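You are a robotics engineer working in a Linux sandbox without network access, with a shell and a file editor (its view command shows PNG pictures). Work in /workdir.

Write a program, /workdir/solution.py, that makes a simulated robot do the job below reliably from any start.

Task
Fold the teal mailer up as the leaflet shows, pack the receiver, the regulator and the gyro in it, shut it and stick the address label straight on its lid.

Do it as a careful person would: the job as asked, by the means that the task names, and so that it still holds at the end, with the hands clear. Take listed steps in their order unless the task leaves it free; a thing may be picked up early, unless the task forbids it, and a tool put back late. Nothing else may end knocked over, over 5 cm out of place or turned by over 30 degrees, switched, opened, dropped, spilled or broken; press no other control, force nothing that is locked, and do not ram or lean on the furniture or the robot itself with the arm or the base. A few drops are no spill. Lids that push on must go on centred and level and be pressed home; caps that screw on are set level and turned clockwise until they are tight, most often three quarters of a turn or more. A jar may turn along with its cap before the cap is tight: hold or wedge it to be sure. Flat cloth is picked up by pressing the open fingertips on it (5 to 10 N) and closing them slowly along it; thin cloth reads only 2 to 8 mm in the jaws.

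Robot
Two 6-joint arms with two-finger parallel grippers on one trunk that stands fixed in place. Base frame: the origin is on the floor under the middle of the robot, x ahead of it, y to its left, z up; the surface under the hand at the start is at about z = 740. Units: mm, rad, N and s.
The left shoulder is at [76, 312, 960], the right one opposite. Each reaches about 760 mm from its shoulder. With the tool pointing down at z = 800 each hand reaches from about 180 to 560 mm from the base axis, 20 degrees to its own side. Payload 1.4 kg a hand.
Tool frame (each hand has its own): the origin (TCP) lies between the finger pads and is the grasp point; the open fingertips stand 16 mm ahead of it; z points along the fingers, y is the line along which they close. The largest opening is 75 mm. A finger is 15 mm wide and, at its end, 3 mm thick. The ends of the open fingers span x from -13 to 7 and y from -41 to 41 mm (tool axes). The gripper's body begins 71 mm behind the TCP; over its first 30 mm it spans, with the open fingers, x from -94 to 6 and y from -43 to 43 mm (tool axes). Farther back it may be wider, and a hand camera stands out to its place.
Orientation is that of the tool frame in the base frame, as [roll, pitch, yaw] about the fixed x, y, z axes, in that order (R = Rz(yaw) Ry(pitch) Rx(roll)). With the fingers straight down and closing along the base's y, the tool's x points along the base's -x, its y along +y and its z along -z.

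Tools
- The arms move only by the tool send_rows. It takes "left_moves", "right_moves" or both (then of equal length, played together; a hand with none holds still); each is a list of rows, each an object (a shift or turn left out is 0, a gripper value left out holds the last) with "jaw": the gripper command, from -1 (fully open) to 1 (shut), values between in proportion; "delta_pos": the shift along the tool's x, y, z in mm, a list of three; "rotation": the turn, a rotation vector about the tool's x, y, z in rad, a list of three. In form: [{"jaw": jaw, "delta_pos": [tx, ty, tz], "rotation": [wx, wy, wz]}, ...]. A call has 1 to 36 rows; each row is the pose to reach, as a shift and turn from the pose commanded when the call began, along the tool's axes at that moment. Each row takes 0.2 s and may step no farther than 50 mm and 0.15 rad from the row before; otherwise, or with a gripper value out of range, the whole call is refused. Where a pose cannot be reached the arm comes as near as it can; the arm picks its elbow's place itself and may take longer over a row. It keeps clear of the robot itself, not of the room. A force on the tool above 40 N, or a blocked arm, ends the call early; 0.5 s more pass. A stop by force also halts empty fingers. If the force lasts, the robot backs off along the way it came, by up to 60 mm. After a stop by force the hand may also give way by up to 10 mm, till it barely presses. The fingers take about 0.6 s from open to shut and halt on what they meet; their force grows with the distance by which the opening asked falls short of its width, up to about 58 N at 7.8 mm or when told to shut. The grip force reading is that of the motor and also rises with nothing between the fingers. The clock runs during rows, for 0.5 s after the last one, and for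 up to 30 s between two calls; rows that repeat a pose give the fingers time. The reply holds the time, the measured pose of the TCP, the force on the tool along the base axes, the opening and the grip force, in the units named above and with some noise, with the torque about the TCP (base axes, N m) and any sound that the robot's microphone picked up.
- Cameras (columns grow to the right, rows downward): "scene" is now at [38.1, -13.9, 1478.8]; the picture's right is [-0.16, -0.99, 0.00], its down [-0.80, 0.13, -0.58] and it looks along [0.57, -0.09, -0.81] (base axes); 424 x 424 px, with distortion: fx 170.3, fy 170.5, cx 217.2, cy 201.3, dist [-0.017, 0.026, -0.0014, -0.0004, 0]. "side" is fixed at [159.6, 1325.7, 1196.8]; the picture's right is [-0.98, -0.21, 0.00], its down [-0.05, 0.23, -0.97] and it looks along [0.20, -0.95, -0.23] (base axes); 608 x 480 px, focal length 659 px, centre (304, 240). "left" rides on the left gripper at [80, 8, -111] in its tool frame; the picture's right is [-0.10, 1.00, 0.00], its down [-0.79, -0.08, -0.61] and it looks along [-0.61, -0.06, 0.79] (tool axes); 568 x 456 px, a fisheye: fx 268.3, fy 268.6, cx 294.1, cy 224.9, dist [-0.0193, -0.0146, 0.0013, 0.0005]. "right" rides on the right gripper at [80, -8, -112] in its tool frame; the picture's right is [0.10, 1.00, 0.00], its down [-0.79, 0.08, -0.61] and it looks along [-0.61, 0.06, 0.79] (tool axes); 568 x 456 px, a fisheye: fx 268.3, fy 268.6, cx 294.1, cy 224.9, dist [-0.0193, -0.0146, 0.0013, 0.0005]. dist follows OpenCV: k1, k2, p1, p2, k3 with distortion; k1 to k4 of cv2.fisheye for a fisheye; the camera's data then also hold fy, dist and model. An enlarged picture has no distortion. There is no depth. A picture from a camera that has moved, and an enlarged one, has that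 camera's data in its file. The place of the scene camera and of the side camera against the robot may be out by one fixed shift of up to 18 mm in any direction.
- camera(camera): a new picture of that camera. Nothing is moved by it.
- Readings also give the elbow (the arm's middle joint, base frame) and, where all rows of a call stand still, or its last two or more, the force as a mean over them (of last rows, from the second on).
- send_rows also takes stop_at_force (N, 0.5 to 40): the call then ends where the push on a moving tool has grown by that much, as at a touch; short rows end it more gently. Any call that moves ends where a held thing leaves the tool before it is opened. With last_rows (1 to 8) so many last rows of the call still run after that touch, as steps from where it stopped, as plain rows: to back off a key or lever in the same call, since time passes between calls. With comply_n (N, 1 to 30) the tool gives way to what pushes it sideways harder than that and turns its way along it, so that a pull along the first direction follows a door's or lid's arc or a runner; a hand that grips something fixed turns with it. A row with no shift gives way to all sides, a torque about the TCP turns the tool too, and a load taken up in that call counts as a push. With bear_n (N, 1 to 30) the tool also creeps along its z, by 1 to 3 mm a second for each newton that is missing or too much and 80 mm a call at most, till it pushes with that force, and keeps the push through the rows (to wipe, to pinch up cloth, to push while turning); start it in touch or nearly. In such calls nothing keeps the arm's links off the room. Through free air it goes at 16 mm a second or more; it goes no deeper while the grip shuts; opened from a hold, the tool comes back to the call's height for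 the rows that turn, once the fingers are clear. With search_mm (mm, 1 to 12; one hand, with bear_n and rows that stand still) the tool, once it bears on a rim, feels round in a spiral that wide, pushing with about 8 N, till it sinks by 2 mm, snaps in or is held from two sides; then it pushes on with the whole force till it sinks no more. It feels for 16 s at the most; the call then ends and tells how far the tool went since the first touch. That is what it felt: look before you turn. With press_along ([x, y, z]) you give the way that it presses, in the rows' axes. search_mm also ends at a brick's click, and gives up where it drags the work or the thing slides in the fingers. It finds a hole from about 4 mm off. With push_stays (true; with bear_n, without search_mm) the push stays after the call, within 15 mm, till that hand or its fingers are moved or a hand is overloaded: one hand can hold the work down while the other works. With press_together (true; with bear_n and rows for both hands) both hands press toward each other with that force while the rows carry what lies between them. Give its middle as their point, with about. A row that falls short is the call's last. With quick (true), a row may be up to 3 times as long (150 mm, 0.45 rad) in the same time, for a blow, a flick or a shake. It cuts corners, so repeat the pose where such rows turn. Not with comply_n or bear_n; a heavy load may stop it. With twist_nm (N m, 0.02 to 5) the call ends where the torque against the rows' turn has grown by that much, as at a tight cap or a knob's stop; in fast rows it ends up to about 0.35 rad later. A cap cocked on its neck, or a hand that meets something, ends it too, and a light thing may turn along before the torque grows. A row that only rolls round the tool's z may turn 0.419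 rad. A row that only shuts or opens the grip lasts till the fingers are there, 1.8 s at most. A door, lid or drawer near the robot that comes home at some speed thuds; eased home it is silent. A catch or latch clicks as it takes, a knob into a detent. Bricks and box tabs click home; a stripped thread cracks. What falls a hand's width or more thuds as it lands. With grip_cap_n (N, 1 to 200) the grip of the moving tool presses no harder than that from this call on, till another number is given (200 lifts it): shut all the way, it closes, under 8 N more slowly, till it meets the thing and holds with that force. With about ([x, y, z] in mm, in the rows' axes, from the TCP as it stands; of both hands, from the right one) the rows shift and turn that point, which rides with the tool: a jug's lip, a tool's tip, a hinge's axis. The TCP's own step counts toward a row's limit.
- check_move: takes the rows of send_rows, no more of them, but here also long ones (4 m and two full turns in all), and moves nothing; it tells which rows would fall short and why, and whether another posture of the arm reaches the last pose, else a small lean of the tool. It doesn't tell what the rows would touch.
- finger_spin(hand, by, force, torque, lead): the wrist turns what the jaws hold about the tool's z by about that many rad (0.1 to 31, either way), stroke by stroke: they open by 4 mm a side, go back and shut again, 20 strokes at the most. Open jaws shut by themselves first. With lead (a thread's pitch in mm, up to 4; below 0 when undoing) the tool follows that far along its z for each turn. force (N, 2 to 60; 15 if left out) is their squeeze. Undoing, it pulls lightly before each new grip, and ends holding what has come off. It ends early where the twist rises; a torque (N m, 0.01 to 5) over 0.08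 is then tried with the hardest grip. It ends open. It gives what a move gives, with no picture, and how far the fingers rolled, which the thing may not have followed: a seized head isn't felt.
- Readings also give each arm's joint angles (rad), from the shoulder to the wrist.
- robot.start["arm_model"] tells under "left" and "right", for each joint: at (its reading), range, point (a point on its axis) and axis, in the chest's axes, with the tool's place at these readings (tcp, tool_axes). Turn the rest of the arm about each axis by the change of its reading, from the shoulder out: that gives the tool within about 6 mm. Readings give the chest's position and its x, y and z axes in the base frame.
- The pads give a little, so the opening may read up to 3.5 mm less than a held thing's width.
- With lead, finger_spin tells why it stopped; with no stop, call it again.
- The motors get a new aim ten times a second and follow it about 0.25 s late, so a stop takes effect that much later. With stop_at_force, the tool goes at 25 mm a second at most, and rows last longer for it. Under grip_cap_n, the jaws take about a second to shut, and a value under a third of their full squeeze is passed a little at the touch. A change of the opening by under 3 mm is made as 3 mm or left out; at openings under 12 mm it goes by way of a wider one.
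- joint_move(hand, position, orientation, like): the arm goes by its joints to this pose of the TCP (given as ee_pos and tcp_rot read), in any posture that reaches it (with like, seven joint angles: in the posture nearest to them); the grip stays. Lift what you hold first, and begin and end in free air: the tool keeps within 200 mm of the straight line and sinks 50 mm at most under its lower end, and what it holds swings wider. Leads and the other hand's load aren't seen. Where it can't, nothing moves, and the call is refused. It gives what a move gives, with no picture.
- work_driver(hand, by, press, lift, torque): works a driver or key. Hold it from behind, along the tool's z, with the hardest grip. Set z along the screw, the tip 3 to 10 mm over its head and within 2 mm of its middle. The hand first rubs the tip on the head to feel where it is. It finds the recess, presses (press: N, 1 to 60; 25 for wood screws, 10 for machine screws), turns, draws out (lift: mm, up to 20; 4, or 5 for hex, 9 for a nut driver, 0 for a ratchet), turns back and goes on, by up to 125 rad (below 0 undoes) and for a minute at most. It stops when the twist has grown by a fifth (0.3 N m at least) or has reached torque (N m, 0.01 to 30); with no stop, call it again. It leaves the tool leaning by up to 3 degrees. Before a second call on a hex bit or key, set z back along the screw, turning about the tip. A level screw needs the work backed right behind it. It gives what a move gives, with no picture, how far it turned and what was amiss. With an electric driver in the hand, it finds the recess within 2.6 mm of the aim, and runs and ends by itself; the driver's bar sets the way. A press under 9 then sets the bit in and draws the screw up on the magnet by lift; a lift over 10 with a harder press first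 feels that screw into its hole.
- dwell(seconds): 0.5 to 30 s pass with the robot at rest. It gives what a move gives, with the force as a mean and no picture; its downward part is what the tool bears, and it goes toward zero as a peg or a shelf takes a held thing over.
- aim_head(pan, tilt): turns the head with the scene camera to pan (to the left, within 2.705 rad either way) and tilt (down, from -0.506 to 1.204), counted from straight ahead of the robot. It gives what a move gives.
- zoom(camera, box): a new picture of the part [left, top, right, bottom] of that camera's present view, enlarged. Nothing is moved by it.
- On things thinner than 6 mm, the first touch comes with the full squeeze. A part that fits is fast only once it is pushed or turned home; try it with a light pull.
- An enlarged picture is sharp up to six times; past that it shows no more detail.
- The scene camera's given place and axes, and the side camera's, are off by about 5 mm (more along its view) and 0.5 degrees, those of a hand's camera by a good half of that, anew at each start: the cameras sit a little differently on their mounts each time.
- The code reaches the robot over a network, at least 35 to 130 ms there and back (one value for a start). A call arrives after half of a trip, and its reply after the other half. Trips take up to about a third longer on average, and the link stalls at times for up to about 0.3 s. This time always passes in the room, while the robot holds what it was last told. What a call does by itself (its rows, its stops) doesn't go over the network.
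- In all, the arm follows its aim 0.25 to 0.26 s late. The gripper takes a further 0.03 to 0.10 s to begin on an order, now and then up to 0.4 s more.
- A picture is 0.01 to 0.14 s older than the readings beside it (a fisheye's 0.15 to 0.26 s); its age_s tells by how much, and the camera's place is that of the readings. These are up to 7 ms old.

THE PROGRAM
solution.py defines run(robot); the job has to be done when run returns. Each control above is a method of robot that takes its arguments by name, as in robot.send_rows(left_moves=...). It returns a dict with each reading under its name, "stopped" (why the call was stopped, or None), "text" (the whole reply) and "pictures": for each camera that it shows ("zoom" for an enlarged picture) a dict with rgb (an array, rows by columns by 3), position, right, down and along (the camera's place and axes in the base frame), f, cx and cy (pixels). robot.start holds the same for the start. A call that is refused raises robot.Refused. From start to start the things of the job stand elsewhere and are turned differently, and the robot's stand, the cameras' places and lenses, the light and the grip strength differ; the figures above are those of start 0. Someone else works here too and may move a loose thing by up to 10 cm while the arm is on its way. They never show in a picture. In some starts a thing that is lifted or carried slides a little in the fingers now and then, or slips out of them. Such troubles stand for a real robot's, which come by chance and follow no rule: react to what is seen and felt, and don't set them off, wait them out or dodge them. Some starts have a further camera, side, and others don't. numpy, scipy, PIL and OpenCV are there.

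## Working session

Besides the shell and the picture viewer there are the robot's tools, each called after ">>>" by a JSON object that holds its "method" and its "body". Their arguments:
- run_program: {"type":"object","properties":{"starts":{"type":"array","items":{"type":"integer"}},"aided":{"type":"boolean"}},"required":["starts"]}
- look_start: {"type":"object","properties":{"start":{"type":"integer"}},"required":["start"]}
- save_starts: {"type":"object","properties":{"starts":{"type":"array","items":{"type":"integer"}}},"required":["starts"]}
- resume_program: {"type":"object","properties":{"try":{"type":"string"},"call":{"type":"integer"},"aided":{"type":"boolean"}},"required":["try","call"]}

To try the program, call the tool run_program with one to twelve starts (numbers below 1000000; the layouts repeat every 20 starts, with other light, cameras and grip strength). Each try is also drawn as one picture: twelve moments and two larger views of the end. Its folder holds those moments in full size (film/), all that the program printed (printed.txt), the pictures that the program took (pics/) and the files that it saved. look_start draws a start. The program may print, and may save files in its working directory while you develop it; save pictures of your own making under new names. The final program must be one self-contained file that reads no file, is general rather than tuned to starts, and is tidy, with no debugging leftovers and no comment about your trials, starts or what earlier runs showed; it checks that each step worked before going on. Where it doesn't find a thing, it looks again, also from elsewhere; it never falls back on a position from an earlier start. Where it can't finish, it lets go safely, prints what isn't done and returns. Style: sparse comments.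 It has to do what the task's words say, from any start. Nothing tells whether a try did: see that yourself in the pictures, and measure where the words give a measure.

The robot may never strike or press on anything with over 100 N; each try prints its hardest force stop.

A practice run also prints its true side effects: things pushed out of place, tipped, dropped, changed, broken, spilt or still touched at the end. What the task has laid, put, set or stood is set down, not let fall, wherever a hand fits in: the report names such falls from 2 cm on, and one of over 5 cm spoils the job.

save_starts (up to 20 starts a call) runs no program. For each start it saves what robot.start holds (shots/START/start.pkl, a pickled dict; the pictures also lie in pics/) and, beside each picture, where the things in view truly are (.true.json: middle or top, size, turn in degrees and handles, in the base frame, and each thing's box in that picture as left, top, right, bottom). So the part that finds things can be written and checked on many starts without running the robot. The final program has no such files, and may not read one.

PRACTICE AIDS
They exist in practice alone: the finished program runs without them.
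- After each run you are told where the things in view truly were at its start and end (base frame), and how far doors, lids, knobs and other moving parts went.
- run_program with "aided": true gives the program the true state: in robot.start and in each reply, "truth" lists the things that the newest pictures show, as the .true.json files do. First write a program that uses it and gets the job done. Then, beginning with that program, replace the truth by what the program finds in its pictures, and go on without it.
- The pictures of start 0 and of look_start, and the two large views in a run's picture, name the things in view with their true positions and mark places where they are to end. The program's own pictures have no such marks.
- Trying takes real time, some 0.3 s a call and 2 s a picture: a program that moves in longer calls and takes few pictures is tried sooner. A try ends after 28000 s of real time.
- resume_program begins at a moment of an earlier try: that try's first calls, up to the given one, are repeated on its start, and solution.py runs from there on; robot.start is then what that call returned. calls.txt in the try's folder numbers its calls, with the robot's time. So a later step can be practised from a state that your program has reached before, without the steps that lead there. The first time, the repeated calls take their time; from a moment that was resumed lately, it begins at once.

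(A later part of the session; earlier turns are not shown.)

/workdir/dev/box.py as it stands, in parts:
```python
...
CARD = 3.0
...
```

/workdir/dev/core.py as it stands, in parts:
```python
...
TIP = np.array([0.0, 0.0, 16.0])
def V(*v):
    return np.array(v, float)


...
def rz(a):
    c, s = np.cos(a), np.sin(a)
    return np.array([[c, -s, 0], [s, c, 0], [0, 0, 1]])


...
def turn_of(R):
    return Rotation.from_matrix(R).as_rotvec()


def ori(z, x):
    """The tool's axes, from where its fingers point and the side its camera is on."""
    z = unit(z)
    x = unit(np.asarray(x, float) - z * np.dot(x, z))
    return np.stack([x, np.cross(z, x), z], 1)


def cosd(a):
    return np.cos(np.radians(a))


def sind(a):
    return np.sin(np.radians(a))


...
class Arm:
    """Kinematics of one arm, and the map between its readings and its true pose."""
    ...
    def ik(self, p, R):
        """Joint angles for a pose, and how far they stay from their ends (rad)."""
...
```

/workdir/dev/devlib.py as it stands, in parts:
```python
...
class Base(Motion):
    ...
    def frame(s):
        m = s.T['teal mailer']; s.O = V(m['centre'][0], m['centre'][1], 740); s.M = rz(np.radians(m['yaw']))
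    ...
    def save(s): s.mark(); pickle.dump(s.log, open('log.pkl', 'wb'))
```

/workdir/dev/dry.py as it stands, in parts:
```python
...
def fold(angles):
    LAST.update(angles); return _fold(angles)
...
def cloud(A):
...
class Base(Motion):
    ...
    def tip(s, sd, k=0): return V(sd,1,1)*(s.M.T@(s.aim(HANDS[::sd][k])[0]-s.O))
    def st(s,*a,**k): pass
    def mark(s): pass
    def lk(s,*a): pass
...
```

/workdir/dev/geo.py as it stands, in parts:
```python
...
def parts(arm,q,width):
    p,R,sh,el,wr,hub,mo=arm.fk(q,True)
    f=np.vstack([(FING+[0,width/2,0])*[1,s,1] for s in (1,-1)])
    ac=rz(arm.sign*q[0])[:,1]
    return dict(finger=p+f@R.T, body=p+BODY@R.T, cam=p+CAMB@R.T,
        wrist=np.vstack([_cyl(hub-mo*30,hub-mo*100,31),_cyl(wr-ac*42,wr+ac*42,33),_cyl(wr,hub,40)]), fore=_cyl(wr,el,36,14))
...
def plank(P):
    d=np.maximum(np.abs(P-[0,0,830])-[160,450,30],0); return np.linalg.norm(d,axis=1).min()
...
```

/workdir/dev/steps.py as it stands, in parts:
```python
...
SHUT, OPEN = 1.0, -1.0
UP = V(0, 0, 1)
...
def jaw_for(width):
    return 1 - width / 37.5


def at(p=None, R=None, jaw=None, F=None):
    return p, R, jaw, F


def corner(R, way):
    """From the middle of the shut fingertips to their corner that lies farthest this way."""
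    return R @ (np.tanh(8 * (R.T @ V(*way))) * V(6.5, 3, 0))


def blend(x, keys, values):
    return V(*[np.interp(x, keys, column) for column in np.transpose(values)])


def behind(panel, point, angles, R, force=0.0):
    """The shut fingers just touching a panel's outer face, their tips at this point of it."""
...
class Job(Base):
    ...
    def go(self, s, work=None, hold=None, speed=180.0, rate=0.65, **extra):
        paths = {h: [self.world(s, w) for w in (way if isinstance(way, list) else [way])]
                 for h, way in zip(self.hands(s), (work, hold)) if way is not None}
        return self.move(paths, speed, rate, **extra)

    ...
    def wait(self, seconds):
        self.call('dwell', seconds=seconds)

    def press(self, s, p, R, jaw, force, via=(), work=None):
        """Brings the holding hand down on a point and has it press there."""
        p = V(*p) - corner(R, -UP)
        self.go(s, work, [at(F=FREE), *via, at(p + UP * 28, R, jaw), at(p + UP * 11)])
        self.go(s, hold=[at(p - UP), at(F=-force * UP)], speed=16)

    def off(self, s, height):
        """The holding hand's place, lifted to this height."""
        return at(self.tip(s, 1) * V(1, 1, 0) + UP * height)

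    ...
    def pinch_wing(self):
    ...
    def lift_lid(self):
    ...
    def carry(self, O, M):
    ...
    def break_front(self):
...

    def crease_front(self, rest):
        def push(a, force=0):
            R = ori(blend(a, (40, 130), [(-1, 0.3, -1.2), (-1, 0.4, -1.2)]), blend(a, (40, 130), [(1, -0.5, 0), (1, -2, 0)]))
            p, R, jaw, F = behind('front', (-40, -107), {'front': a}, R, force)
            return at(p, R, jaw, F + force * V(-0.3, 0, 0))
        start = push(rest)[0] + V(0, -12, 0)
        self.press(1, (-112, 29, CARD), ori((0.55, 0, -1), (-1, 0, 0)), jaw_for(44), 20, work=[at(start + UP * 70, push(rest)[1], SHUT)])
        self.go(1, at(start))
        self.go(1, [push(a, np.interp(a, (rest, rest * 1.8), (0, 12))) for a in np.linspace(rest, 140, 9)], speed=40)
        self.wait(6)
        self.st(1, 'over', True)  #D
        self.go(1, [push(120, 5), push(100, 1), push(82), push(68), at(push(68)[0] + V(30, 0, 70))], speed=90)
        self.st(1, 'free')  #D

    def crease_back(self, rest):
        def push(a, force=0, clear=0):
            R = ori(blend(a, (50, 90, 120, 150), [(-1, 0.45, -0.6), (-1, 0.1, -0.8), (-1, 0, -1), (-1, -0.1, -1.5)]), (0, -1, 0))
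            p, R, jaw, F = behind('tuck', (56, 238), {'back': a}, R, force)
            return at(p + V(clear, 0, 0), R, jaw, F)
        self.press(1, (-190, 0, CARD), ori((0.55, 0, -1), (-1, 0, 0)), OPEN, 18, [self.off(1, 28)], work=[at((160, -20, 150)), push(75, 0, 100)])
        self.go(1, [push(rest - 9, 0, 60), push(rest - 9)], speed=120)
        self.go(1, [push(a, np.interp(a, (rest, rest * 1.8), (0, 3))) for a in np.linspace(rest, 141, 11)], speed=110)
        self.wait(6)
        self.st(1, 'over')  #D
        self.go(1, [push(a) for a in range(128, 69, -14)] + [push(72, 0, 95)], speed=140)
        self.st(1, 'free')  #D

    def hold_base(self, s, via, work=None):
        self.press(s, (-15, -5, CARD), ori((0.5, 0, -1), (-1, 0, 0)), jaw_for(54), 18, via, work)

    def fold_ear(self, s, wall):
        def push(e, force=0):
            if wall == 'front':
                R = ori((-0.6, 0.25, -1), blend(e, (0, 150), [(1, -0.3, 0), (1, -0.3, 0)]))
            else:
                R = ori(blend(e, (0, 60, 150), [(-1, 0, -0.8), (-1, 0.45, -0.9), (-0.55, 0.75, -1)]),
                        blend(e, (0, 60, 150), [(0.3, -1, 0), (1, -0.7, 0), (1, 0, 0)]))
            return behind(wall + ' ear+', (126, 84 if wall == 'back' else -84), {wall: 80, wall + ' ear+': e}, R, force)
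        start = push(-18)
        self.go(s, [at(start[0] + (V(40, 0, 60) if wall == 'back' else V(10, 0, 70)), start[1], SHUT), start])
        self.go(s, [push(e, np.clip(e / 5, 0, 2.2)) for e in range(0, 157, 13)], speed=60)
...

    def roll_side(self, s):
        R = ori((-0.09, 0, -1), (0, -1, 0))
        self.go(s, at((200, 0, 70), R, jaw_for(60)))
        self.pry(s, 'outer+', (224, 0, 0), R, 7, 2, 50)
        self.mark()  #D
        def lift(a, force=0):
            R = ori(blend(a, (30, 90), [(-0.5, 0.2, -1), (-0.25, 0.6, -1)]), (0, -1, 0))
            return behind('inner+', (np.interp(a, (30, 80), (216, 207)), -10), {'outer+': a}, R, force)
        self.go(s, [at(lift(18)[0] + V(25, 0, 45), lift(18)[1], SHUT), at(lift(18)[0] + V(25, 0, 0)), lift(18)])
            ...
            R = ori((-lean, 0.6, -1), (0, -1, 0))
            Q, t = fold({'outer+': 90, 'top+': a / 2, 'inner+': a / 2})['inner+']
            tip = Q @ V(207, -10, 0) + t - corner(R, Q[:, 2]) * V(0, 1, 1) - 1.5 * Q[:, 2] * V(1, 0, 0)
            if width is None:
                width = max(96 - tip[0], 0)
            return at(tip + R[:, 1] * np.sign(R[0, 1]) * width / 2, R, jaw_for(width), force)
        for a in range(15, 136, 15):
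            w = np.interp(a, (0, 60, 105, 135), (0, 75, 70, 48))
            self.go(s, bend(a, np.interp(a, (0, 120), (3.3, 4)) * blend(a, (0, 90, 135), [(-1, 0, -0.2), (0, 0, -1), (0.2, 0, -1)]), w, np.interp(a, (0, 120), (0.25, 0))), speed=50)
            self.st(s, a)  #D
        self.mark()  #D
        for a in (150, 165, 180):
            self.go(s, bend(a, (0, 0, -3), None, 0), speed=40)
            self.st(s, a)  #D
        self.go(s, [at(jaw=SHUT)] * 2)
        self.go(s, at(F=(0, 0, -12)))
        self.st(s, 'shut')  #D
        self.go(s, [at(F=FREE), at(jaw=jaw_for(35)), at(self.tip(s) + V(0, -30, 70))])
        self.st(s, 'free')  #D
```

```bash
cd /workdir; cat dev/geo.py; cat dev/dry.py; cat dev/d1.py; cat dev/e.py
```

```text
"""offline checks: hand shape, distances, drawing"""
import sys; sys.path.insert(0,'/workdir/dev')
exec(open('/workdir/dev/core.py').read()+open('/workdir/dev/box.py').read())
from scipy.spatial import cKDTree
np.set_printoptions(precision=1, suppress=True, linewidth=200)
def _finger():
    P=[]
    for z in np.arange(16,-59,-4.):
        x0=np.interp(-z,[-16,32,43,53],[-6,-48,-60,-94]); t=np.interp(-z,[-16,12,60],[3,7,25])
        for x in np.linspace(x0,6.5,max(int((6.5-x0)/5),2)+1): P+=[(x,0,z),(x,t,z)]
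        for y in np.arange(0,t,5): P+=[(x0,y,z),(6.5,y,z)]
    return np.array(P)
FING=_finger()
def _box(lo,hi,d=8):
    g=np.stack(np.meshgrid(*[np.linspace(a,b,int((b-a)/d)+2) for a,b in zip(lo,hi)],indexing='ij'),-1).reshape(-1,3)
    return g[((g==lo)|(g==hi)).any(1)]
def _cyl(a,b,r,d=9):
    a,b=V(*a),V(*b); z=unit(b-a); x=unit(np.cross(z,[.3,.5,.81])); y=np.cross(z,x)
    return np.array([a+(b-a)*t+r*(np.cos(u)*x+np.sin(u)*y) for t in np.linspace(0,1,int(np.linalg.norm(b-a)/d)+2) for u in np.arange(0,6.28,d/r)]+[a,b])
BODY=np.vstack([_box((-94,-43,-86),(6,43,-60)),_cyl((-44,0,-86),(-44,0,-195),29),_box((-92,-15,-108),(-72,15,-86))])
CAMB=np.vstack([_box((-15,-5,-126),(80,5,-116)),_box((74,-18,-134),(100,18,-106))])
def parts(arm,q,width):
    p,R,sh,el,wr,hub,mo=arm.fk(q,True)
    f=np.vstack([(FING+[0,width/2,0])*[1,s,1] for s in (1,-1)])
    ac=rz(arm.sign*q[0])[:,1]
    return dict(finger=p+f@R.T, body=p+BODY@R.T, cam=p+CAMB@R.T,
        wrist=np.vstack([_cyl(hub-mo*30,hub-mo*100,31),_cyl(wr-ac*42,wr+ac*42,33),_cyl(wr,hub,40)]), fore=_cyl(wr,el,36,14))
def sheet(angles,d=4):
    out={}
    for n,(R,t) in fold(angles).items():
        o=np.array(PANELS[n][3],np.float32); lo,hi=o.min(0),o.max(0)
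        g=[(x,y) for x in np.arange(lo[0],hi[0],d) for y in np.arange(lo[1],hi[1],d) if cv2.pointPolygonTest(o,(float(x),float(y)),False)>0]
        for a,b in zip(o,np.roll(o,1,0)): g+=[a+(b-a)*u for u in np.linspace(0,1,int(np.linalg.norm(b-a)/2)+2)]
        g=np.array(g); out[n]=np.c_[g,np.full(len(g),1.5)]@R.T+t
    return out
def plank(P):
    d=np.maximum(np.abs(P-[0,0,830])-[160,450,30],0); return np.linalg.norm(d,axis=1).min()
def frame(x,y,yaw): return V(x,y,740),rz(np.radians(yaw))
def check(F,angles,tag='',draw=None,**hands):
    """hands: r=(tip,R,width) in the M frame"""
    O,M=F; S=sheet(angles); names=np.concatenate([[n]*len(v) for n,v in S.items()]); T=cKDTree(np.vstack(list(S.values()))); H={}; out=tag
    for k,(tip,R,w) in hands.items():
        a=Arm({'r':'right','l':'left'}[k]); q,m=a.ik(O+M@V(*tip)-M@R@TIP,M@R); P=parts(a,q,w); j=np.minimum(q-a.LOW,a.HIGH-q).argmin()
        out+=f' | {k} m{np.degrees(m):.0f}(j{j+1}) plank{plank(np.vstack(list(P.values()))):.0f}'
        P={n:(v-O)@M for n,v in P.items()}; H[k]=P
        for n,v in P.items():
            d,i=T.query(v); b=d.argmin()
            if d[b]<15: out+=f' {n}:{names[i[b]]}={d[b]-1.5:.0f}'
            if n!='finger' and v[:,2].min()<15: out+=f' {n}:table={v[:,2].min():.0f}'
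    if len(H)==2:
        d=[(cKDTree(v).query(u)[0].min(),n,m) for n,u in H['r'].items() for m,v in H['l'].items()]; d=min(d); out+=f' | gap {d[0]:.0f} {d[1]}-{d[2]}'
    print(out)
    if draw is not None:
        ims=[]
        for A in (V([1,0,0],[0,-1,0],[0,0,1]),V([1,0,0],[0,0,-1],[0,-1,0]),V([0,1,0],[0,0,-1],[1,0,0])):
            im=np.full((330,420,3),255,np.uint8); L=[(np.vstack(list(S.values())),(150,150,0))]+[(v,{'finger':(0,0,200),'cam':(0,160,0)}.get(n,(60,60,60) if k=='r' else (160,100,100))) for k in H for n,v in H[k].items() if n!='fore']
            Q=np.vstack([v@A.T for v,c in L]); C=np.vstack([np.tile(c,(len(v),1)) for v,c in L]); o=Q[:,2].argsort(); u=(Q[o,:2]*.75+[210,165 if A[2,2] else 300]).astype(int); ok=(u>=0).all(1)&(u<[420,330]).all(1)
            im[u[ok,1],u[ok,0]]=C[o][ok]; cv2.putText(im,tag,(3,12),0,.4,(0,0,0)); ims.append(im)
        draw.append(np.hstack(ims))
def show(draw): cv2.imwrite('/workdir/pics/a.png',np.vstack(draw))
LAY=[(334,-87,-80),(237,4,-77),(294,-36,-70),(259,39,-109),(258,-112,-104),(399,-82,-75),(279,-43,-100),(263,-44,-102),(263,9,-109),(394,142,-101),(356,-23,-76),(333,47,-114),(411,-11,-71),(349,-32,-84),(374,-110,-62),(257,-3,-98),(277,-100,-113),(348,-40,-73),(311,-14,-72),(281,49,-76)]
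def mir(tip,z,x,w=0,s=1): m=V(s,1,1); return (V(*tip)*m,ori(V(*z)*m,V(*x)*m),w)
"""dry run: steps against a fake robot; prints the tightest clearances of each call"""
import sys; sys.path.insert(0,'/workdir/dev')
exec(open('/workdir/dev/geo.py').read())
LAST={}
_fold=fold
def fold(angles):
    LAST.update(angles); return _fold(angles)
class W(tuple): pass
_S={}
def cloud(A):
    k=tuple(sorted((n,round(float(v))) for n,v in A.items()))
    if k not in _S:
        if 'flat' not in _S: _S['flat']=sheet({},5)
        F=_fold(A); P={n:v@F[n][0].T+F[n][1] for n,v in _S['flat'].items()}
        Q=np.vstack(list(P.values()))
        if 'tip' in A: c=V(0,-FRONT,0); Q=np.vstack([v if n.startswith('front') else (v-c)@rx(np.radians(A['tip'])).T+c for n,v in P.items()])
        _S[k]=(cKDTree(Q),np.concatenate([[n]*len(v) for n,v in P.items()]))
    return _S[k]
class Base(Motion):
    verbose=True
    def __init__(s,L):
        s.arm={h:Arm(h) for h in HANDS}; s.O,s.M=frame(*L); s.A={}; s.w={h:75 for h in HANDS}; s.time=0; s.rows=[]; s.draw=[]; s.wa={}
        for h,a in s.arm.items():
            a.q=a.goal=a.drive=a.ik(V(315,-250*a.sign,957),ori((0,0,-1),(-1,0,0)))[0]; a.sent=a.read=a.fk(a.q)
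    def tip(s, sd, k=0): return V(sd,1,1)*(s.M.T@(s.aim(HANDS[::sd][k])[0]-s.O))
    def st(s,*a,**k): pass
    def mark(s): pass
    def lk(s,*a): pass
    def width(s,h): return s.w[h]
    def call(s,name,**k): s.time+=k.get('seconds',0)+.2
    def move(s,paths,*a,**k):
        n=max(len(w) for w in paths.values()); s.ways=None
        for i in range(n):
            s.wa=s.was[i] if getattr(s,'was',None) and i<len(s.was) else s.wa
            Motion.move(s,{h:[w[min(i,len(w)-1)]] for h,w in paths.items()},*a,**k)
        s.was=None; s.time+=.7; s.report(); return True
    def travel(s,*a,**k): Motion.travel(s,*a,**k); s.time+=.7; s.report(); return True
    def play(s,steps,**k):
        n=len(next(iter(steps.values()))); s.time+=.2*n
        for i in range(n):
            D={}
            for h,seq in steps.items():
                a=s.arm[h]; q,jaw,F=seq[i]; a.q=a.goal=q; a.push=F
                if jaw is not None: s.w[h]=(1-jaw)*37.5
            if i==n-1 or i%3==2: s.look_over(list(steps),i==n-1)
        return True
    def look_over(s,hs,end):
        T,names=cloud({**s.A,**s.wa}); H={}; R=s.rows
        for h,a in s.arm.items():
            P=parts(a,a.q,s.w[h]); H[h]={n:(v-s.O)@s.M for n,v in P.items()}
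            if h in hs:
                m=np.minimum(a.q-a.LOW,a.HIGH-a.q); R.append((h[0]+' m',np.degrees(m.min()),f'j{m.argmin()+1}')); R.append((h[0]+' elbow',np.degrees(a.q[2]-a.LOW[2]),''))
                d=a.q+a.jacobian(a.q).T@a.push/a.STIFF
                R.append((h[0]+' plank',min(plank(np.vstack(list(x.values()))) for x in (P,parts(a,d,s.w[h]))),''))
                Q=np.vstack(list(H[h].values())); R.append((h[0]+' feeder',np.linalg.norm(np.maximum(np.abs(Q-[342,0,0])-[60,150,75],0),axis=1).min(),''))
            for n,v in H[h].items():
                if not end and s.wa: continue
                d,i=T.query(v,distance_upper_bound=14)
                for nm in set(names[i[d<14]]):
                    if n!='finger' or FINGERS: R.append((f'{h[0]} {n}:{nm}',d[d<14][names[i[d<14]]==nm].min()-1.5,''))
                if n!='finger': R.append((f'{h[0]} {n}:table',v[:,2].min(),''))
        Ql=np.vstack(list(H['left'].values()))[::2]; R.append(('gap',cKDTree(Ql).query(np.vstack(list(H['right'].values()))[::2],distance_upper_bound=60)[0].min(),'')); s.H=H
    def report(s):
        f=sys._getframe(2)
        while f.f_code.co_name in ('go','fly','press'): f=f.f_back
        B={}
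        for k,v,t in s.rows:
            if k not in B or v<B[k][0]: B[k]=(v,t)
        lim=lambda k: 18 if k.endswith(' m') else 40 if 'elbow' in k else 30 if 'plank' in k else 20 if k=='gap' or 'table' in k or 'feeder' in k else 2 if 'finger' in k else 9
        o=' '.join(f'{k}={v:.0f}{t}' for k,(v,t) in B.items() if v<lim(k))
        if o and s.verbose: print(f'  {f.f_code.co_name}:{f.f_lineno}',o)
        s.rows=[]
    def pic(s,tag=''):
        ims=[]; T,_=cloud({**s.A,**s.wa})
        for A in (V([1,0,0],[0,-1,0],[0,0,1]),V([1,0,0],[0,0,-1],[0,-1,0]),V([0,1,0],[0,0,-1],[1,0,0])):
            im=np.full((330,420,3),255,np.uint8); L=[(T.data,(150,150,0))]+[(v,{'finger':(0,0,200),'cam':(0,160,0)}.get(n,(60,60,60) if k=='right' else (160,100,100))) for k in s.H for n,v in s.H[k].items() if n!='fore']
            Q=np.vstack([v@A.T for v,c in L]); C=np.vstack([np.tile(c,(len(v),1)) for v,c in L]); o=Q[:,2].argsort(); u=(Q[o,:2]*.85+[210,165 if A[2,2] else 310]).astype(int); ok=(u>=0).all(1)&(u<[420,330]).all(1)
            im[u[ok,1],u[ok,0]]=C[o][ok]; cv2.putText(im,tag,(3,12),0,.4,(0,0,0)); ims.append(im)
        s.draw.append(np.hstack(ims))
FINGERS='-f' in sys.argv
exec(compile(open('/workdir/dev/steps.py').read(),'steps.py','exec'))
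_at=at
def at(*a,**k):
    w=W(_at(*a,**k)); w.A=dict(LAST); return w
_go=Job.go
def go(s,sd,work=None,hold=None,**k):
    ws=work if isinstance(work,list) else [work]; s.was=[]; cur=s.wa
    for w in ws:
        A=getattr(w,'A',None)
        if A: cur={(n.replace('+','-') if sd<0 else n):v for n,v in A.items()}
        s.was.append(cur)
    LAST.clear(); return _go(s,sd,work,hold,**k)
Job.go=go
_grip=Job.grip
def grip(s,back,front=0,*a):
    w=_grip(s,back,front,*a); w.A['tip']=front; LAST['tip']=front; return w
Job.grip=grip
def done(b,**A): b.A.update({k.replace('_',' ').replace('P','+').replace('N','-'):v for k,v in A.items()}); b.wa={}; LAST.clear(); print('t',round(b.time),A)
from dry import *
b=Job(LAY[18]); G=frame(378,-20,-90)
b.pinch_wing(); b.lift_lid(); done(b,back=50,wingP=33); b.carry(*G); b.break_front(); done(b,front=35)
b.crease_front(35); done(b,front=80); b.crease_back(50); done(b,back=80)
b.hold_base(1,[b.off(1,90),at((-60,-5,90))]); b.fold_ear(1,'back'); done(b,back_earP=90); b.fold_ear(1,'front'); done(b,front_earP=90)
b.roll_side(1); done(b,outerP=90,topP=90,innerP=90)
def run(robot):
    b = Job(robot); P=b.push_lid
    def ang():
        p=b.M.T@(V(*b.T['tuck flap']['centre'])-b.O-V(0,0,1.5)); return round(np.degrees(np.arctan2(p[2],p[1]-56.5)),1)
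    b.go(1, [P(65, 0, 95), P(43, 0, 60), P(43)], speed=100); b.lk('scene', (0,70,30), 150)
    for w in (0,0,5,10,20,30,60,120):
        b.go(1, [P(a, np.interp(a, (55, 100), (0, 2.6))) for a in range(52,141,8)], speed=120); top=ang()
        for k in range(int(np.ceil(w/30))): b.call('dwell',seconds=min(w,30))
        b.go(1, [P(a) for a in range(130,49,-16)], speed=120); print(w, top, ang(), b.reply['clock'])
    b.save()
```

```bash
cd /workdir/dev; time python3 d1.py; cat pnp.py; cat e4.py; cat mkcal.py
```

```text
  pinch_wing:97 r m=-3j3 r elbow=-3
  pry:80 r m=8j3 r elbow=8
  pry:82 r m=16j3 r elbow=16
  pry:89 r m=-3j3 r elbow=-3
  pry:92 r m=6j3 r elbow=6
  pinch_wing:102 r elbow=36
t 43 {'back': 50, 'wingP': 33}
  break_front:134 gap=18
t 69 {'front': 35}
  crease_front:149 r plank=0 gap=1
  crease_front:150 r plank=4 r body:front=6 r cam:table=15
  crease_front:151 r plank=6 r body:front=1 r cam:table=15
  crease_front:154 r plank=9
t 92 {'front': 80}
  crease_back:164 l body:wing-=2
  crease_back:167 l body:wing-=2
t 117 {'back': 80}
  hold_base:171 l wrist:tuck=5
  hold_base:171 l wrist:tuck=3
  fold_ear:182 l wrist:tuck=3
  fold_ear:183 r feeder=11 l wrist:tuck=3 gap=1 r body:wing+=-0
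  fold_ear:186 r feeder=1 l wrist:tuck=3 gap=2 r body:wing+=-1
t 140 {'back_earP': 90}
  fold_ear:182 r feeder=11 l wrist:tuck=3
  fold_ear:183 r feeder=6 l wrist:tuck=3 gap=1
  fold_ear:186 r feeder=20 l wrist:tuck=3 gap=3
t 152 {'front_earP': 90}
  roll_side:191 l wrist:tuck=3
  pry:80 r feeder=20 l wrist:tuck=3
  pry:82 r feeder=19 l wrist:tuck=3
  pry:89 l wrist:tuck=3
  pry:92 l wrist:tuck=3
  roll_side:197 r feeder=0 l wrist:tuck=3
  roll_side:198 r feeder=16 l wrist:tuck=3
  roll_side:211 l wrist:tuck=3
  roll_side:211 l wrist:tuck=3
  roll_side:211 l body:inner+=5 l wrist:tuck=3
  roll_side:211 l wrist:tuck=3 gap=13
  roll_side:211 l wrist:tuck=3 gap=8
  roll_side:211 l wrist:tuck=3 gap=5
  roll_side:211 l wrist:tuck=3 gap=3
  roll_side:211 l wrist:tuck=3 gap=2
  roll_side:211 l wrist:tuck=3 gap=1
  roll_side:215 l wrist:tuck=3 gap=1
  roll_side:215 l wrist:tuck=3 gap=2
  roll_side:215 l wrist:tuck=3 gap=5
  roll_side:217 l wrist:tuck=3 gap=5
  roll_side:218 r plank=17 gap=5 l wrist:tuck=3
  roll_side:220 gap=5 l wrist:tuck=3
t 194 {'outerP': 90, 'topP': 90, 'innerP': 90}
import sys; sys.path.insert(0,'/workdir/dev')
from lib0 import *
from scipy.ndimage import map_coordinates
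HALF=[(0,285),(58,285),(67,282.5),(74.5,275),(77,266),(77,228.4),(82.7,228.4),(82.7,221.7),(135.4,203),(135.4,167.8),(122,144.6),(108.5,131),(95,124),(83,121.5),None,
      (90.3,117.5),(117.4,115.4),(142.2,101.5),(142.2,63.5),(138.6,60),None,(142,56.8),(156.9,56.8),(156.9,53.3),(224,50.7),(224,40),None,(224,17),(224,-17),None,(224,-40),(224,-50.7),(156.9,-53.3),(156.9,-56.8),(142,-56.8),None,
      (138.6,-60),(142.2,-63.5),(142.2,-101.5),(117.4,-115.4),(90.3,-117.5),(90.3,-119.3),(12,-119.3),None,
      (84.4,18),(89.2,18),(89.2,41.4),(84.4,41.4),(84.4,18),None,(84.4,-41.4),(89.2,-41.4),(89.2,-18),(84.4,-18),(84.4,-41.4)]
def samples(step=5):
    P=[];N=[];I=[]
    for i,(a,b) in enumerate(zip(HALF,HALF[1:])):
        if a is None or b is None: continue
        a,b=A(*a),A(*b); L=np.linalg.norm(b-a); t=(b-a)/L
        if L<6: continue
        n=int(np.ceil((L-3)/step))
        for k in range(n):
            p=a+t*(1.5+(L-3)*(k+.5)/n)
            for s in (1,-1): P.append([s*p[0],p[1],3]); N.append([-s*t[1],t[0],0]); I.append(i)
    return np.array(P),np.array(N),np.array(I)
PS,NS,IS=samples()
def teal(rgb):
    f=cv2.GaussianBlur(rgb.astype(np.float32),(0,0),0.7)
    return (f[...,1]*.6+f[...,2]*.4-f[...,0]), f.mean(-1)
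def moved(c,x,about):
    R=Rot.from_rotvec(x[3:]).as_matrix(); d=dict(c)
    d['position']=about+R@(np.array(c['position'])-about)+x[:3]
    for k in('right','down','along'): d[k]=R@np.array(c[k])
    return d
def fit(c,O,M,about,draw=False):
    t,v=teal(c['rgb']); P=O+PS@M.T; N=NS@M.T
    x=np.zeros(6); H,W=t.shape
    for rng in (30,30,24,18,12,8,5,3,3,2.5):
        cc=moved(c,x,about)
        Q=P.copy(); facing=((cc['position']-P)*N).sum(1)>0; Q[facing,2]-=3
        u=project(cc,Q); n=project(cc,Q+N*.5)-u
        tt=project(cc,Q+np.cross(N,[0,0,1])*.5)-u; tt/=np.linalg.norm(tt,axis=1)[:,None]
        m=np.stack([-tt[:,1],tt[:,0]],1); m*=np.sign((m*n).sum(1))[:,None]
        s=np.arange(-rng-3,rng+3.01,.5)
        g=u[:,None]+s[None,:,None]*m[:,None]
        T=map_coordinates(t,[g[...,1]-.5,g[...,0]-.5],order=1,cval=np.nan); V=map_coordinates(v,[g[...,1]-.5,g[...,0]-.5],order=1,cval=0)
        inn=T[:,:-12]; out=T[:,12:]; vout=V[:,12:]
        warm=-T*0+V
        step=(T[:,4:-8]-T[:,8:-4])
        ok=(inn>12)&(out<-3)&(vout>35)
        thin=(IS>=len(HALF)-11)
        ok[thin]=((inn>12)&(np.minimum(T[:,8:-4],T[:,10:-2])<0)&(V[:,9:-3]>35))[thin]
        sc=np.where(ok,np.nan_to_num(step),0)*(1-.4*np.abs(s[6:-6])/rng)
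        k=sc.argmax(1); good=sc.max(1)>6; d=s[6:-6][k]
        if rng>6: good&=~thin
        J=np.stack([((project(moved(c,x+e,about),Q)-u)*m).sum(1)/e.sum() for e in np.diag([.1,.1,.1,1e-3,1e-3,1e-3])],1)
        dx=np.zeros(6); pr=np.array([1/10]*3+[1/.08]*3)
        for it in range(6):
            r=d-J@dx; w=good/(1+(r/(rng/3))**2)/(rng/3)**2
            dx=np.linalg.solve(J.T@(J*w[:,None])+np.diag(pr**2),J.T@(w*d)-pr**2*x)
        x=x+dx
    cov=np.linalg.inv(J.T@(J*w[:,None])+np.diag(pr**2))
    cc=moved(c,x,about)
    return x,cc,good,r,np.sqrt(np.diag(cov)),project(cc,Q),np.linalg.norm(Q-cc['position'],axis=1)
def blank(st):
    import json,glob
    L={'front wall':(0,-87.9),'back wall':(0,87.9),'right outer wall':(124.9,0),'left outer wall':(-124.9,0),'right front ear':(114.9,-86.7),'left front ear':(-114.9,-86.7),'right back ear':(114.9,86.7),'left back ear':(-114.9,86.7),'right inner wall':(194.1,0),'left inner wall':(-194.1,0),'right wall top':(159.8,0),'left wall top':(-159.8,0),'teal mailer':(0,0)}
    a=np.array([L[n] for n in st if n in L]); b=np.array([st[n]['centre'][:2] for n in st if n in L])
    U,_,Vt=np.linalg.svd((b-b.mean(0)).T@(a-a.mean(0))); R=U@Vt; M=np.eye(3); M[:2,:2]=R
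    return np.r_[b.mean(0)-R@a.mean(0),740],M
if __name__=='__main__':
    res={}
    for run in sys.argv[1:]:
        L=pickle.load(open(f'/workdir/runs/{run}/log.pkl','rb')); T={}
        for n,k,r in L:
            for t in r.get('truth',[]): T[t['name'].replace('teal mailer ','')]=t
        O,M=blank(T); ims=[]; res[run]=[]; E=[]
        for n,k,r in L:
            if 'left_ee_pos' in r: last=r
            if n!='camera': continue
            h=k['camera']; c=r['pictures'][h]; p=A(*last[h+'_ee_pos']); R=Rot.from_euler('xyz',last[h+'_tcp_rot']).as_matrix()
            x,cc,good,rr,sd,u,dist=fit(c,O,M,p)
            print(h[0],p,'dp',x[:3],'dR',np.degrees(x[3:]),'tool',R.T@x[:3],np.degrees(R.T@x[3:]),good.sum(),f'{np.std(rr[good]):.2f}',sd[:3].round(1))
            res[run].append((h,np.array(last[h+'_joint angles']),p,R,x,sd))
            E+= [(i,e*dd/268) for i,e,dd in zip(IS[good],rr[good],dist[good])]
            im=c['rgb'].copy()
            for q,g in zip(u,good): cv2.circle(im,(int(q[0]),int(q[1])),2,(255,0,0) if g else (255,255,0),-1)
            ims.append(cv2.resize(im,(270,216),interpolation=cv2.INTER_AREA))
        E=np.array(E); print({HALF[int(i)]:round(np.median(E[E[:,0]==i,1]),1) for i in np.unique(E[:,0])})
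    pickle.dump(res,open('/workdir/dev/pnp.pkl','wb'))
    cv2.imwrite('/workdir/pics/a.png',np.vstack([np.hstack(ims[i:i+7]) for i in range(0,28,7)])[...,::-1])
def run(robot):
    b = begin(robot)
    for h, sg in (('right', 1), ('left', -1)):
        o = 'left' if sg == 1 else 'right'
        b.go(o, (A(300, 330*sg, 960), DOWN, 1))
        for P, z, x in [((0,0,200),(0,0,-1),(0,-1,0)), ((0,0,100),(0,0,-1),(0,-1,0)), ((0,20,30),(0,0,-1),(0,-1,0)),
                        ((60,20,30),(0,0,-1),(1,-1,0)), ((60,20,30),(0,0,-1),(1,0,0)), ((60,20,30),(-0.6,0,-1),(1,0,0)), ((60,20,30),(-0.6,0,-1),(0,-1,0)),
                        ((60,20,40),(-1.5,0,-1),(0,-1,0)), ((60,60,30),(0,0.5,-1),(0,-1,0)), ((60,120,30),(-0.5,0.5,-1),(1,-1,0)), ((150,60,30),(0,0,-1),(0,-1,0)),
                        ((200,0,30),(0,0,-1),(0,-1,0)), ((0,20,30),(0,0,-1),(0,-1,0)), ((0,0,200),(0,0,-1),(0,-1,0))]:
            m = A(sg,1,1)
            b.go(h, (*b.W(A(*P)*m, ori(A(*z)*m, A(*x)*m)), 1), step=25)
            b.call('dwell', seconds=0.5)
            b.cam(h)
    save()
import sys,pickle; sys.path.insert(0,'/workdir/dev')
from core import *
np.set_printoptions(precision=1,suppress=True,linewidth=200)
res=pickle.load(open('/workdir/dev/pnp.pkl','rb')); CAL={}
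for run,D in res.items():
    st=pickle.load(open(f'/workdir/shots/{run.split("start")[1]}/start.pkl','rb'))
    key={'12':(411.,-11.),'18':(311.,-14.)}[run.split("start")[1]]; CAL[key]={}
    for h in HANDS:
        a=Arm(h); E=[d for d in D if d[0]==h]
        def f(x):
            r=[x/a.SPREAD]
            for _,q,p,R,e,sd in E:
                tp,tR=a.true(a.ik(p,R)[0],x)
                r.append((tp+tR@x[12:15]-p-e[:3])/.8); r.append(turn_of(tR@turn(x[15:])@(turn(e[3:])@R).T)/.003)
            return np.concatenate(r)
        o=least_squares(f,np.zeros(18),x_scale=a.SPREAD); x=o.x; CAL[key][h]=[round(float(v),5) for v in x]
        print(run,h,np.degrees(x[:6]),x[6:9],np.degrees(x[9:12]),x[12:15],np.degrees(x[15:]),o.fun[18:].std().round(2),np.sqrt(np.diag(np.linalg.inv(o.jac.T@o.jac)))[12:15])
open('/workdir/dev/cal.py','w').write(f'CAL = {CAL}\n')
real	0m8.364s
user	0m8.349s
sys	0m0.147s
```

View /workdir/shots/18/pics/000_scene.png

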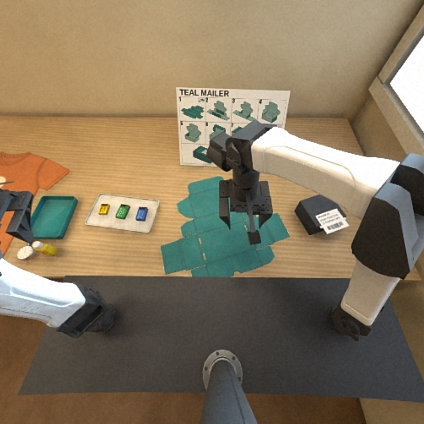

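```bash
cd /workdir/dev; cat > opt.py <<'EOF'
"""offline: choose a hand orientation (lean x, lean y, camera heading) with the best clearances"""
from dry import *
from scipy.optimize import minimize
def O3(u):
    return ori((u[0],u[1],-1),(cosd(u[2]),sind(u[2]),0))
SPOTS=[(378,-20,-90),(390,-90,-90),(385,70,-90)]
def clear(tip,R,w,A,other=None,hand='right',spots=SPOTS,skip=(),s=1):
    T,names=cloud(A); out={}
    def put(k,v,want): 
        if k not in out or v<out[k][0]: out[k]=(v,want)
    for i,L in enumerate(spots):
        O,M=frame(*L); a=Arm(hand); q,m=a.ik(O+M@V(*tip)-M@R@TIP,M@R); P=parts(a,q,w)
        mm=np.minimum(q-a.LOW,a.HIGH-q); put('m',np.degrees(m),22); put('elbow',np.degrees(q[2]-a.LOW[2]),40)
        put('plank',plank(np.vstack(list(P.values()))),45)
        P={n:(v-O)@M for n,v in P.items()}
        for n,v in P.items():
            if i and n in('finger','body','cam'): continue
            if n=='finger':
                d,j=T.query(v,distance_upper_bound=14); ok=d<14
                for nm in set(names[j[ok]])-set(skip): put('finger:'+nm,d[ok][names[j[ok]]==nm].min()-1.5,9)
                continue
            d,j=T.query(v[::2],distance_upper_bound=32); b=d.argmin()
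            if d[b]<32: put(n+':'+names[j[b]],d[b]-1.5,22)
            put(n+':table',v[:,2].min(),28)
        Q=np.vstack(list(P.values()))
        if not i: put('feeder',np.linalg.norm(np.maximum(np.abs(Q-[342,0,0])-[60,150,75],0),axis=1).min(),25)
        if other is not None: put('gap',min(other[i].query(Q[::3],distance_upper_bound=45)[0].min(),45),28)
    return out
def holder(tip,R,w,hand='left',spots=SPOTS):
    out=[]
    for L in spots:
        O,M=frame(*L); a=Arm(hand); q,m=a.ik(O+M@V(*tip)-M@R@TIP,M@R); out.append(cKDTree((np.vstack(list(parts(a,q,w).values()))-O)@M))
    return out
def tight(c): return ' '.join(f'{k}={v:.0f}' for k,(v,w) in c.items() if v<w)
def best(fn,u0,A,other=None,pull=1.0,tag='',**k):
    """fn(R) -> tip, width, extra cost"""
    S=V(1,1,100)
    def cost(u):
        R=O3(u*S); tip,w,extra=fn(R); c=clear(tip,R,w,A,other,**k)
        return sum(max(1-v/w,0)**2 for v,w in c.values())*10+extra+pull*np.linalg.norm(turn_of(O3(u0).T@R))**2
    o=minimize(cost,V(*u0)/S,method='Nelder-Mead',options=dict(initial_simplex=V(*u0)/S+np.vstack([np.zeros(3),np.eye(3)*.3]),xatol=.02,fatol=.01,maxfev=140))
    u=o.x*S; R=O3(u); tip,w,extra=fn(R); print(tag,f'({u[0]:.2f}, {u[1]:.2f}, {u[2]:.0f})',tip.round(0),f'x{extra:.2f}',tight(clear(tip,R,w,A,other,**k))); return u
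def pushing(panel,point,A,weight=.01):
    def fn(R):
        p=behind(panel,point,A,R)[0]; Q,t=fold(A)[panel]; return p,0,weight*max(-(Q.T@(p-t))[2]-7,0)**2
    return fn
EOF
cat > o1.py <<'EOF'
from opt import *
A={'front':80,'back':80,'wing+':33}
H=best(lambda R:(V(-40,0,3),44,10*max(np.degrees(np.arccos(-R[2,2]))/28-1,0)**2*10),(0.5,0.1,180),A,hand='left',skip=('base',),tag='holder')
other=holder((-40,0,3),O3(H),44)
u=(-1.2,0,-73)
for e in (-18,0,30,60,90,120,150):
    B={**A,'back ear+':max(e,0)}; u=best(pushing('back ear+',(126,84),{**A,'back ear+':e}),u,B,other,skip=('back ear+',),tag=f'back {e}',pull=.5)
A['back ear+']=90; u=(-.3,.25,-20)
for e in (-18,0,30,60,90,120,150):
    B={**A,'front ear+':max(e,0)}; u=best(pushing('front ear+',(126,-84),{**A,'front ear+':e}),u,B,other,skip=('front ear+',),tag=f'front {e}',pull=.5)
EOF
time python3 o1.py
```

```text
holder (0.22, 0.12, 172) [-40.   0.   3.] x0.00 body:front=15 wrist:tuck=19
back -18 (-0.69, -0.17, -80) [120.  84.  25.] x0.13 m=22
back 0 (-0.69, -0.20, -82) [126.  70.  27.] x0.00 m=22
back 30 (-0.91, -0.22, -82) [125.  50.  30.] x0.00 
back 60 (-1.29, -0.24, -85) [113.  33.  34.] x0.00 body:wing+=22
back 90 (-1.79, 0.33, -97) [94. 26. 35.] x0.00 body:wing+=22
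back 120 (-1.68, 1.15, -123) [75. 29. 34.] x0.00 body:wing+=22 feeder=25
back 150 (-1.27, 1.33, -149) [61. 40. 32.] x0.00 m=18 body:front ear+=16 body:table=22
front -18 (-0.28, 0.27, -19) [122. -80.  25.] x0.00 
front 0 (-0.28, 0.36, -13) [126. -70.  27.] x0.00 
front 30 (-0.37, 0.36, 5) [126. -52.  30.] x0.01 m=22
front 60 (-0.58, 0.37, 15) [116. -35.  33.] x0.00 m=22 feeder=25
front 90 (-0.73, 0.28, 15) [ 99. -26.  35.] x0.01 
front 120 (-0.98, 0.18, 12) [ 80. -26.  35.] x0.00 
front 150 (-1.20, 0.13, 8) [ 63. -36.  33.] x0.00 
real	0m25.291s
user	0m24.067s
sys	0m0.245s
```

```bash
cd /workdir/dev; python3 - <<'EOF'
s=open('steps.py').read()
s=s.replace('''def corner(R, way):''','''def lean(x, y, heading):
    """Fingers down and leaning toward x and y, the camera on the side given in degrees."""
    return ori((x, y, -1), (cosd(heading), sind(heading), 0))


def corner(R, way):''')
a=s.index('    def crease_front'); b=s.index('    def roll_side')
s=s[:a]+'''    def crease_front(self, rest):
        def push(a, force=0):
            R = lean(*blend(a, (40, 130), [(-0.9, 0.3, 0), (-0.9, 0.25, 0)]))
            p, R, jaw, F = behind('front', (34, -108), {'front': a}, R, force)
            return at(p, R, jaw, F + force * V(-0.25, 0.3 * cosd(min(a, 90)), -0.5 * cosd(min(a, 90))))
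        start = push(rest)[0] + V(0, -12, 0)
        self.press(1, (-55, 30, CARD), lean(0.55, 0, 180), jaw_for(30), 20, work=[at(start + UP * 70, push(rest)[1], SHUT)])
        self.go(1, at(start))
        angles = np.linspace(rest, 140, 9)
        force = np.interp(angles, (rest, rest * 1.8), (0, 12))
        self.go(1, [push(*af) for af in zip(angles, force)], [at(F=(0, -0.4 * f, -20)) for f in force], speed=40)
        self.wait(6)
        self.st(1, 'over', True)  #D
        self.go(1, [push(120, 5), push(100, 1), push(82), push(68), at(push(68)[0] + V(30, 0, 70))], at(F=(0, 0, -20)), speed=90)
        self.st(1, 'free')  #D

    def crease_back(self, rest):
        def push(a, force=0, clear=0):
            R = ori(blend(a, (50, 90, 120, 150), [(-1, 0.45, -0.6), (-1, 0.1, -0.8), (-1, 0, -1), (-1, -0.1, -1.5)]), (0, -1, 0))
            p, R, jaw, F = behind('tuck', (56, 238), {'back': a}, R, force)
            return at(p + V(clear, 0, 0), R, jaw, F)
        self.press(1, (-203, 0, CARD), lean(0.55, 0, 180), OPEN, 18, [self.off(1, 28), at((-203, 0, 40))], work=[at((160, -20, 150)), push(75, 0, 100)])
        self.go(1, [push(rest - 9, 0, 60), push(rest - 9)], speed=120)
        self.go(1, [push(a, np.interp(a, (rest, rest * 1.8), (0, 3))) for a in np.linspace(rest, 141, 11)], speed=110)
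        self.wait(6)
        self.st(1, 'over')  #D
        self.go(1, [push(a) for a in range(128, 69, -14)] + [push(72, 0, 95)], speed=140)
        self.st(1, 'free')  #D

    def hold_base(self, s, via, work=None):
        self.press(s, (-42, 0, CARD), lean(0.45, 0.15, 175), jaw_for(44), 18, via, work)

    def fold_ear(self, s, wall):
        keys = {'back': [(-0.7, -0.2, -82), (-0.9, -0.2, -82), (-1.3, -0.2, -85), (-1.8, 0.3, -97), (-1.65, 1.1, -120), (-1.25, 1.25, -143)],
                'front': [(-0.28, 0.33, -15), (-0.37, 0.36, -5), (-0.58, 0.37, 5), (-0.73, 0.3, 8), (-0.95, 0.2, 8), (-1.15, 0.15, 6)]}[wall]

        def push(e, force=0):
            R = lean(*blend(e, range(0, 151, 30), keys))
            return behind(wall + ' ear+', (126, 86 if wall == 'back' else -86), {wall: 80, wall + ' ear+': e}, R, force)
        start = push(-18)
        self.go(s, [at(start[0] + (V(50, 0, 55) if wall == 'back' else V(10, 0, 70)), start[1], SHUT), start])
        self.go(s, [push(e, np.clip(e / 5, 0, 2.2)) for e in range(0, 157, 13)], speed=60)
        self.wait(4)
        self.st(s, wall)  #D
        self.go(s, [push(e) for e in (130, 105, 80, 65)] + [at(push(65)[0] + V(45, -10, 55))], speed=100)
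        self.st(s, 'free')  #D

'''+s[b:]
open('steps.py','w').write(s)
EOF
python3 d1.py
```

```text
  pinch_wing:102 r m=-3j3 r elbow=-3
  pry:85 r m=8j3 r elbow=8
  pry:87 r m=16j3 r elbow=16
  pry:94 r m=-3j3 r elbow=-3
  pry:97 r m=6j3 r elbow=6
  pinch_wing:107 r elbow=36
t 43 {'back': 50, 'wingP': 33}
  break_front:139 gap=18
t 69 {'front': 35}
  crease_front:155 r m=15j3 r plank=16
  crease_front:158 r m=17j3 r plank=27
t 91 {'front': 80}
  crease_back:169 l body:lid=8 l body:wing-=6 l wrist:tuck=0
t 119 {'back': 80}
  fold_ear:188 r m=16j4
  fold_ear:189 r body:wing+=5
t 141 {'back_earP': 90}
t 155 {'front_earP': 90}
  pry:85 r feeder=20
  pry:87 r feeder=19
  roll_side:203 r feeder=0
  roll_side:204 r feeder=16
  roll_side:217 gap=19
  roll_side:217 gap=14
  roll_side:217 gap=7
  roll_side:217 gap=6
  roll_side:221 gap=5
  roll_side:221 gap=5
  roll_side:221 gap=13
  roll_side:223 gap=13
  roll_side:224 r plank=17 gap=13
  roll_side:226 gap=13
t 197 {'outerP': 90, 'topP': 90, 'innerP': 90}
```

```bash
cd /workdir/dev; python3 - <<'EOF'
s=open('steps.py').read()
s=s.replace("self.press(s, (-42, 0, CARD), lean(0.45, 0.15, 175)","self.press(s, (-45, 0, CARD), lean(0.55, 0.12, 175)")
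s=s.replace("np.interp(a, (0, 120), (0.25, 0))","np.interp(a, (0, 120), (0.25, 0.08))").replace("None, 0), speed=40","None, 0.08), speed=40")
s=s.replace("work=[at(start + UP * 70, push(rest)[1], SHUT)]","work=[at(start + V(0, 25, 55), push(rest)[1], SHUT), at(start + UP * 22)]")
s=s.replace("[(-0.9, 0.3, 0), (-0.9, 0.25, 0)]","[(-0.9, 0.2, -5), (-0.9, 0.25, -5)]")
s=s.replace("self.go(1, at(F=(0, 0, -12)))","XX")
open('steps.py','w').write(s)
EOF
python3 d1.py | grep -v pry
cat > e.py <<'EOF'
def run(robot):
    b = Job(robot)
    def look(P=(0,30,20), half=240):
        b.lk('scene', P, half); b.st(1, 'look'); b.frame(); b.mark()
    b.pinch_wing(); b.lk('scene', (0,30,20), 240); b.lift_lid(); b.carry(V(378,-20,740), rz(np.radians(-90))); look()
    b.break_front(); look()
    b.crease_front(35); look()
    b.crease_back(50); look()
    b.hold_base(1, [b.off(1,90), at((-60,-5,90))]); b.fold_ear(1,'back'); b.fold_ear(1,'front'); look()
    b.save()
EOF
cd ..; ./mk dev/e.py
```

```text
  pinch_wing:102 r m=-3j3 r elbow=-3
  pinch_wing:107 r elbow=36
t 43 {'back': 50, 'wingP': 33}
  break_front:139 gap=18
t 69 {'front': 35}
  crease_front:155 r m=18j3
t 91 {'front': 80}
  crease_back:169 l body:wing-=6 l body:lid=8 l wrist:tuck=0
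t 118 {'back': 80}
  fold_ear:188 r m=16j4
  fold_ear:189 r body:wing+=5
t 140 {'back_earP': 90}
t 154 {'front_earP': 90}
  roll_side:203 r feeder=0
  roll_side:204 r feeder=16
  roll_side:224 r plank=13
  roll_side:226 r plank=28
t 196 {'outerP': 90, 'topP': 90, 'innerP': 90}
```

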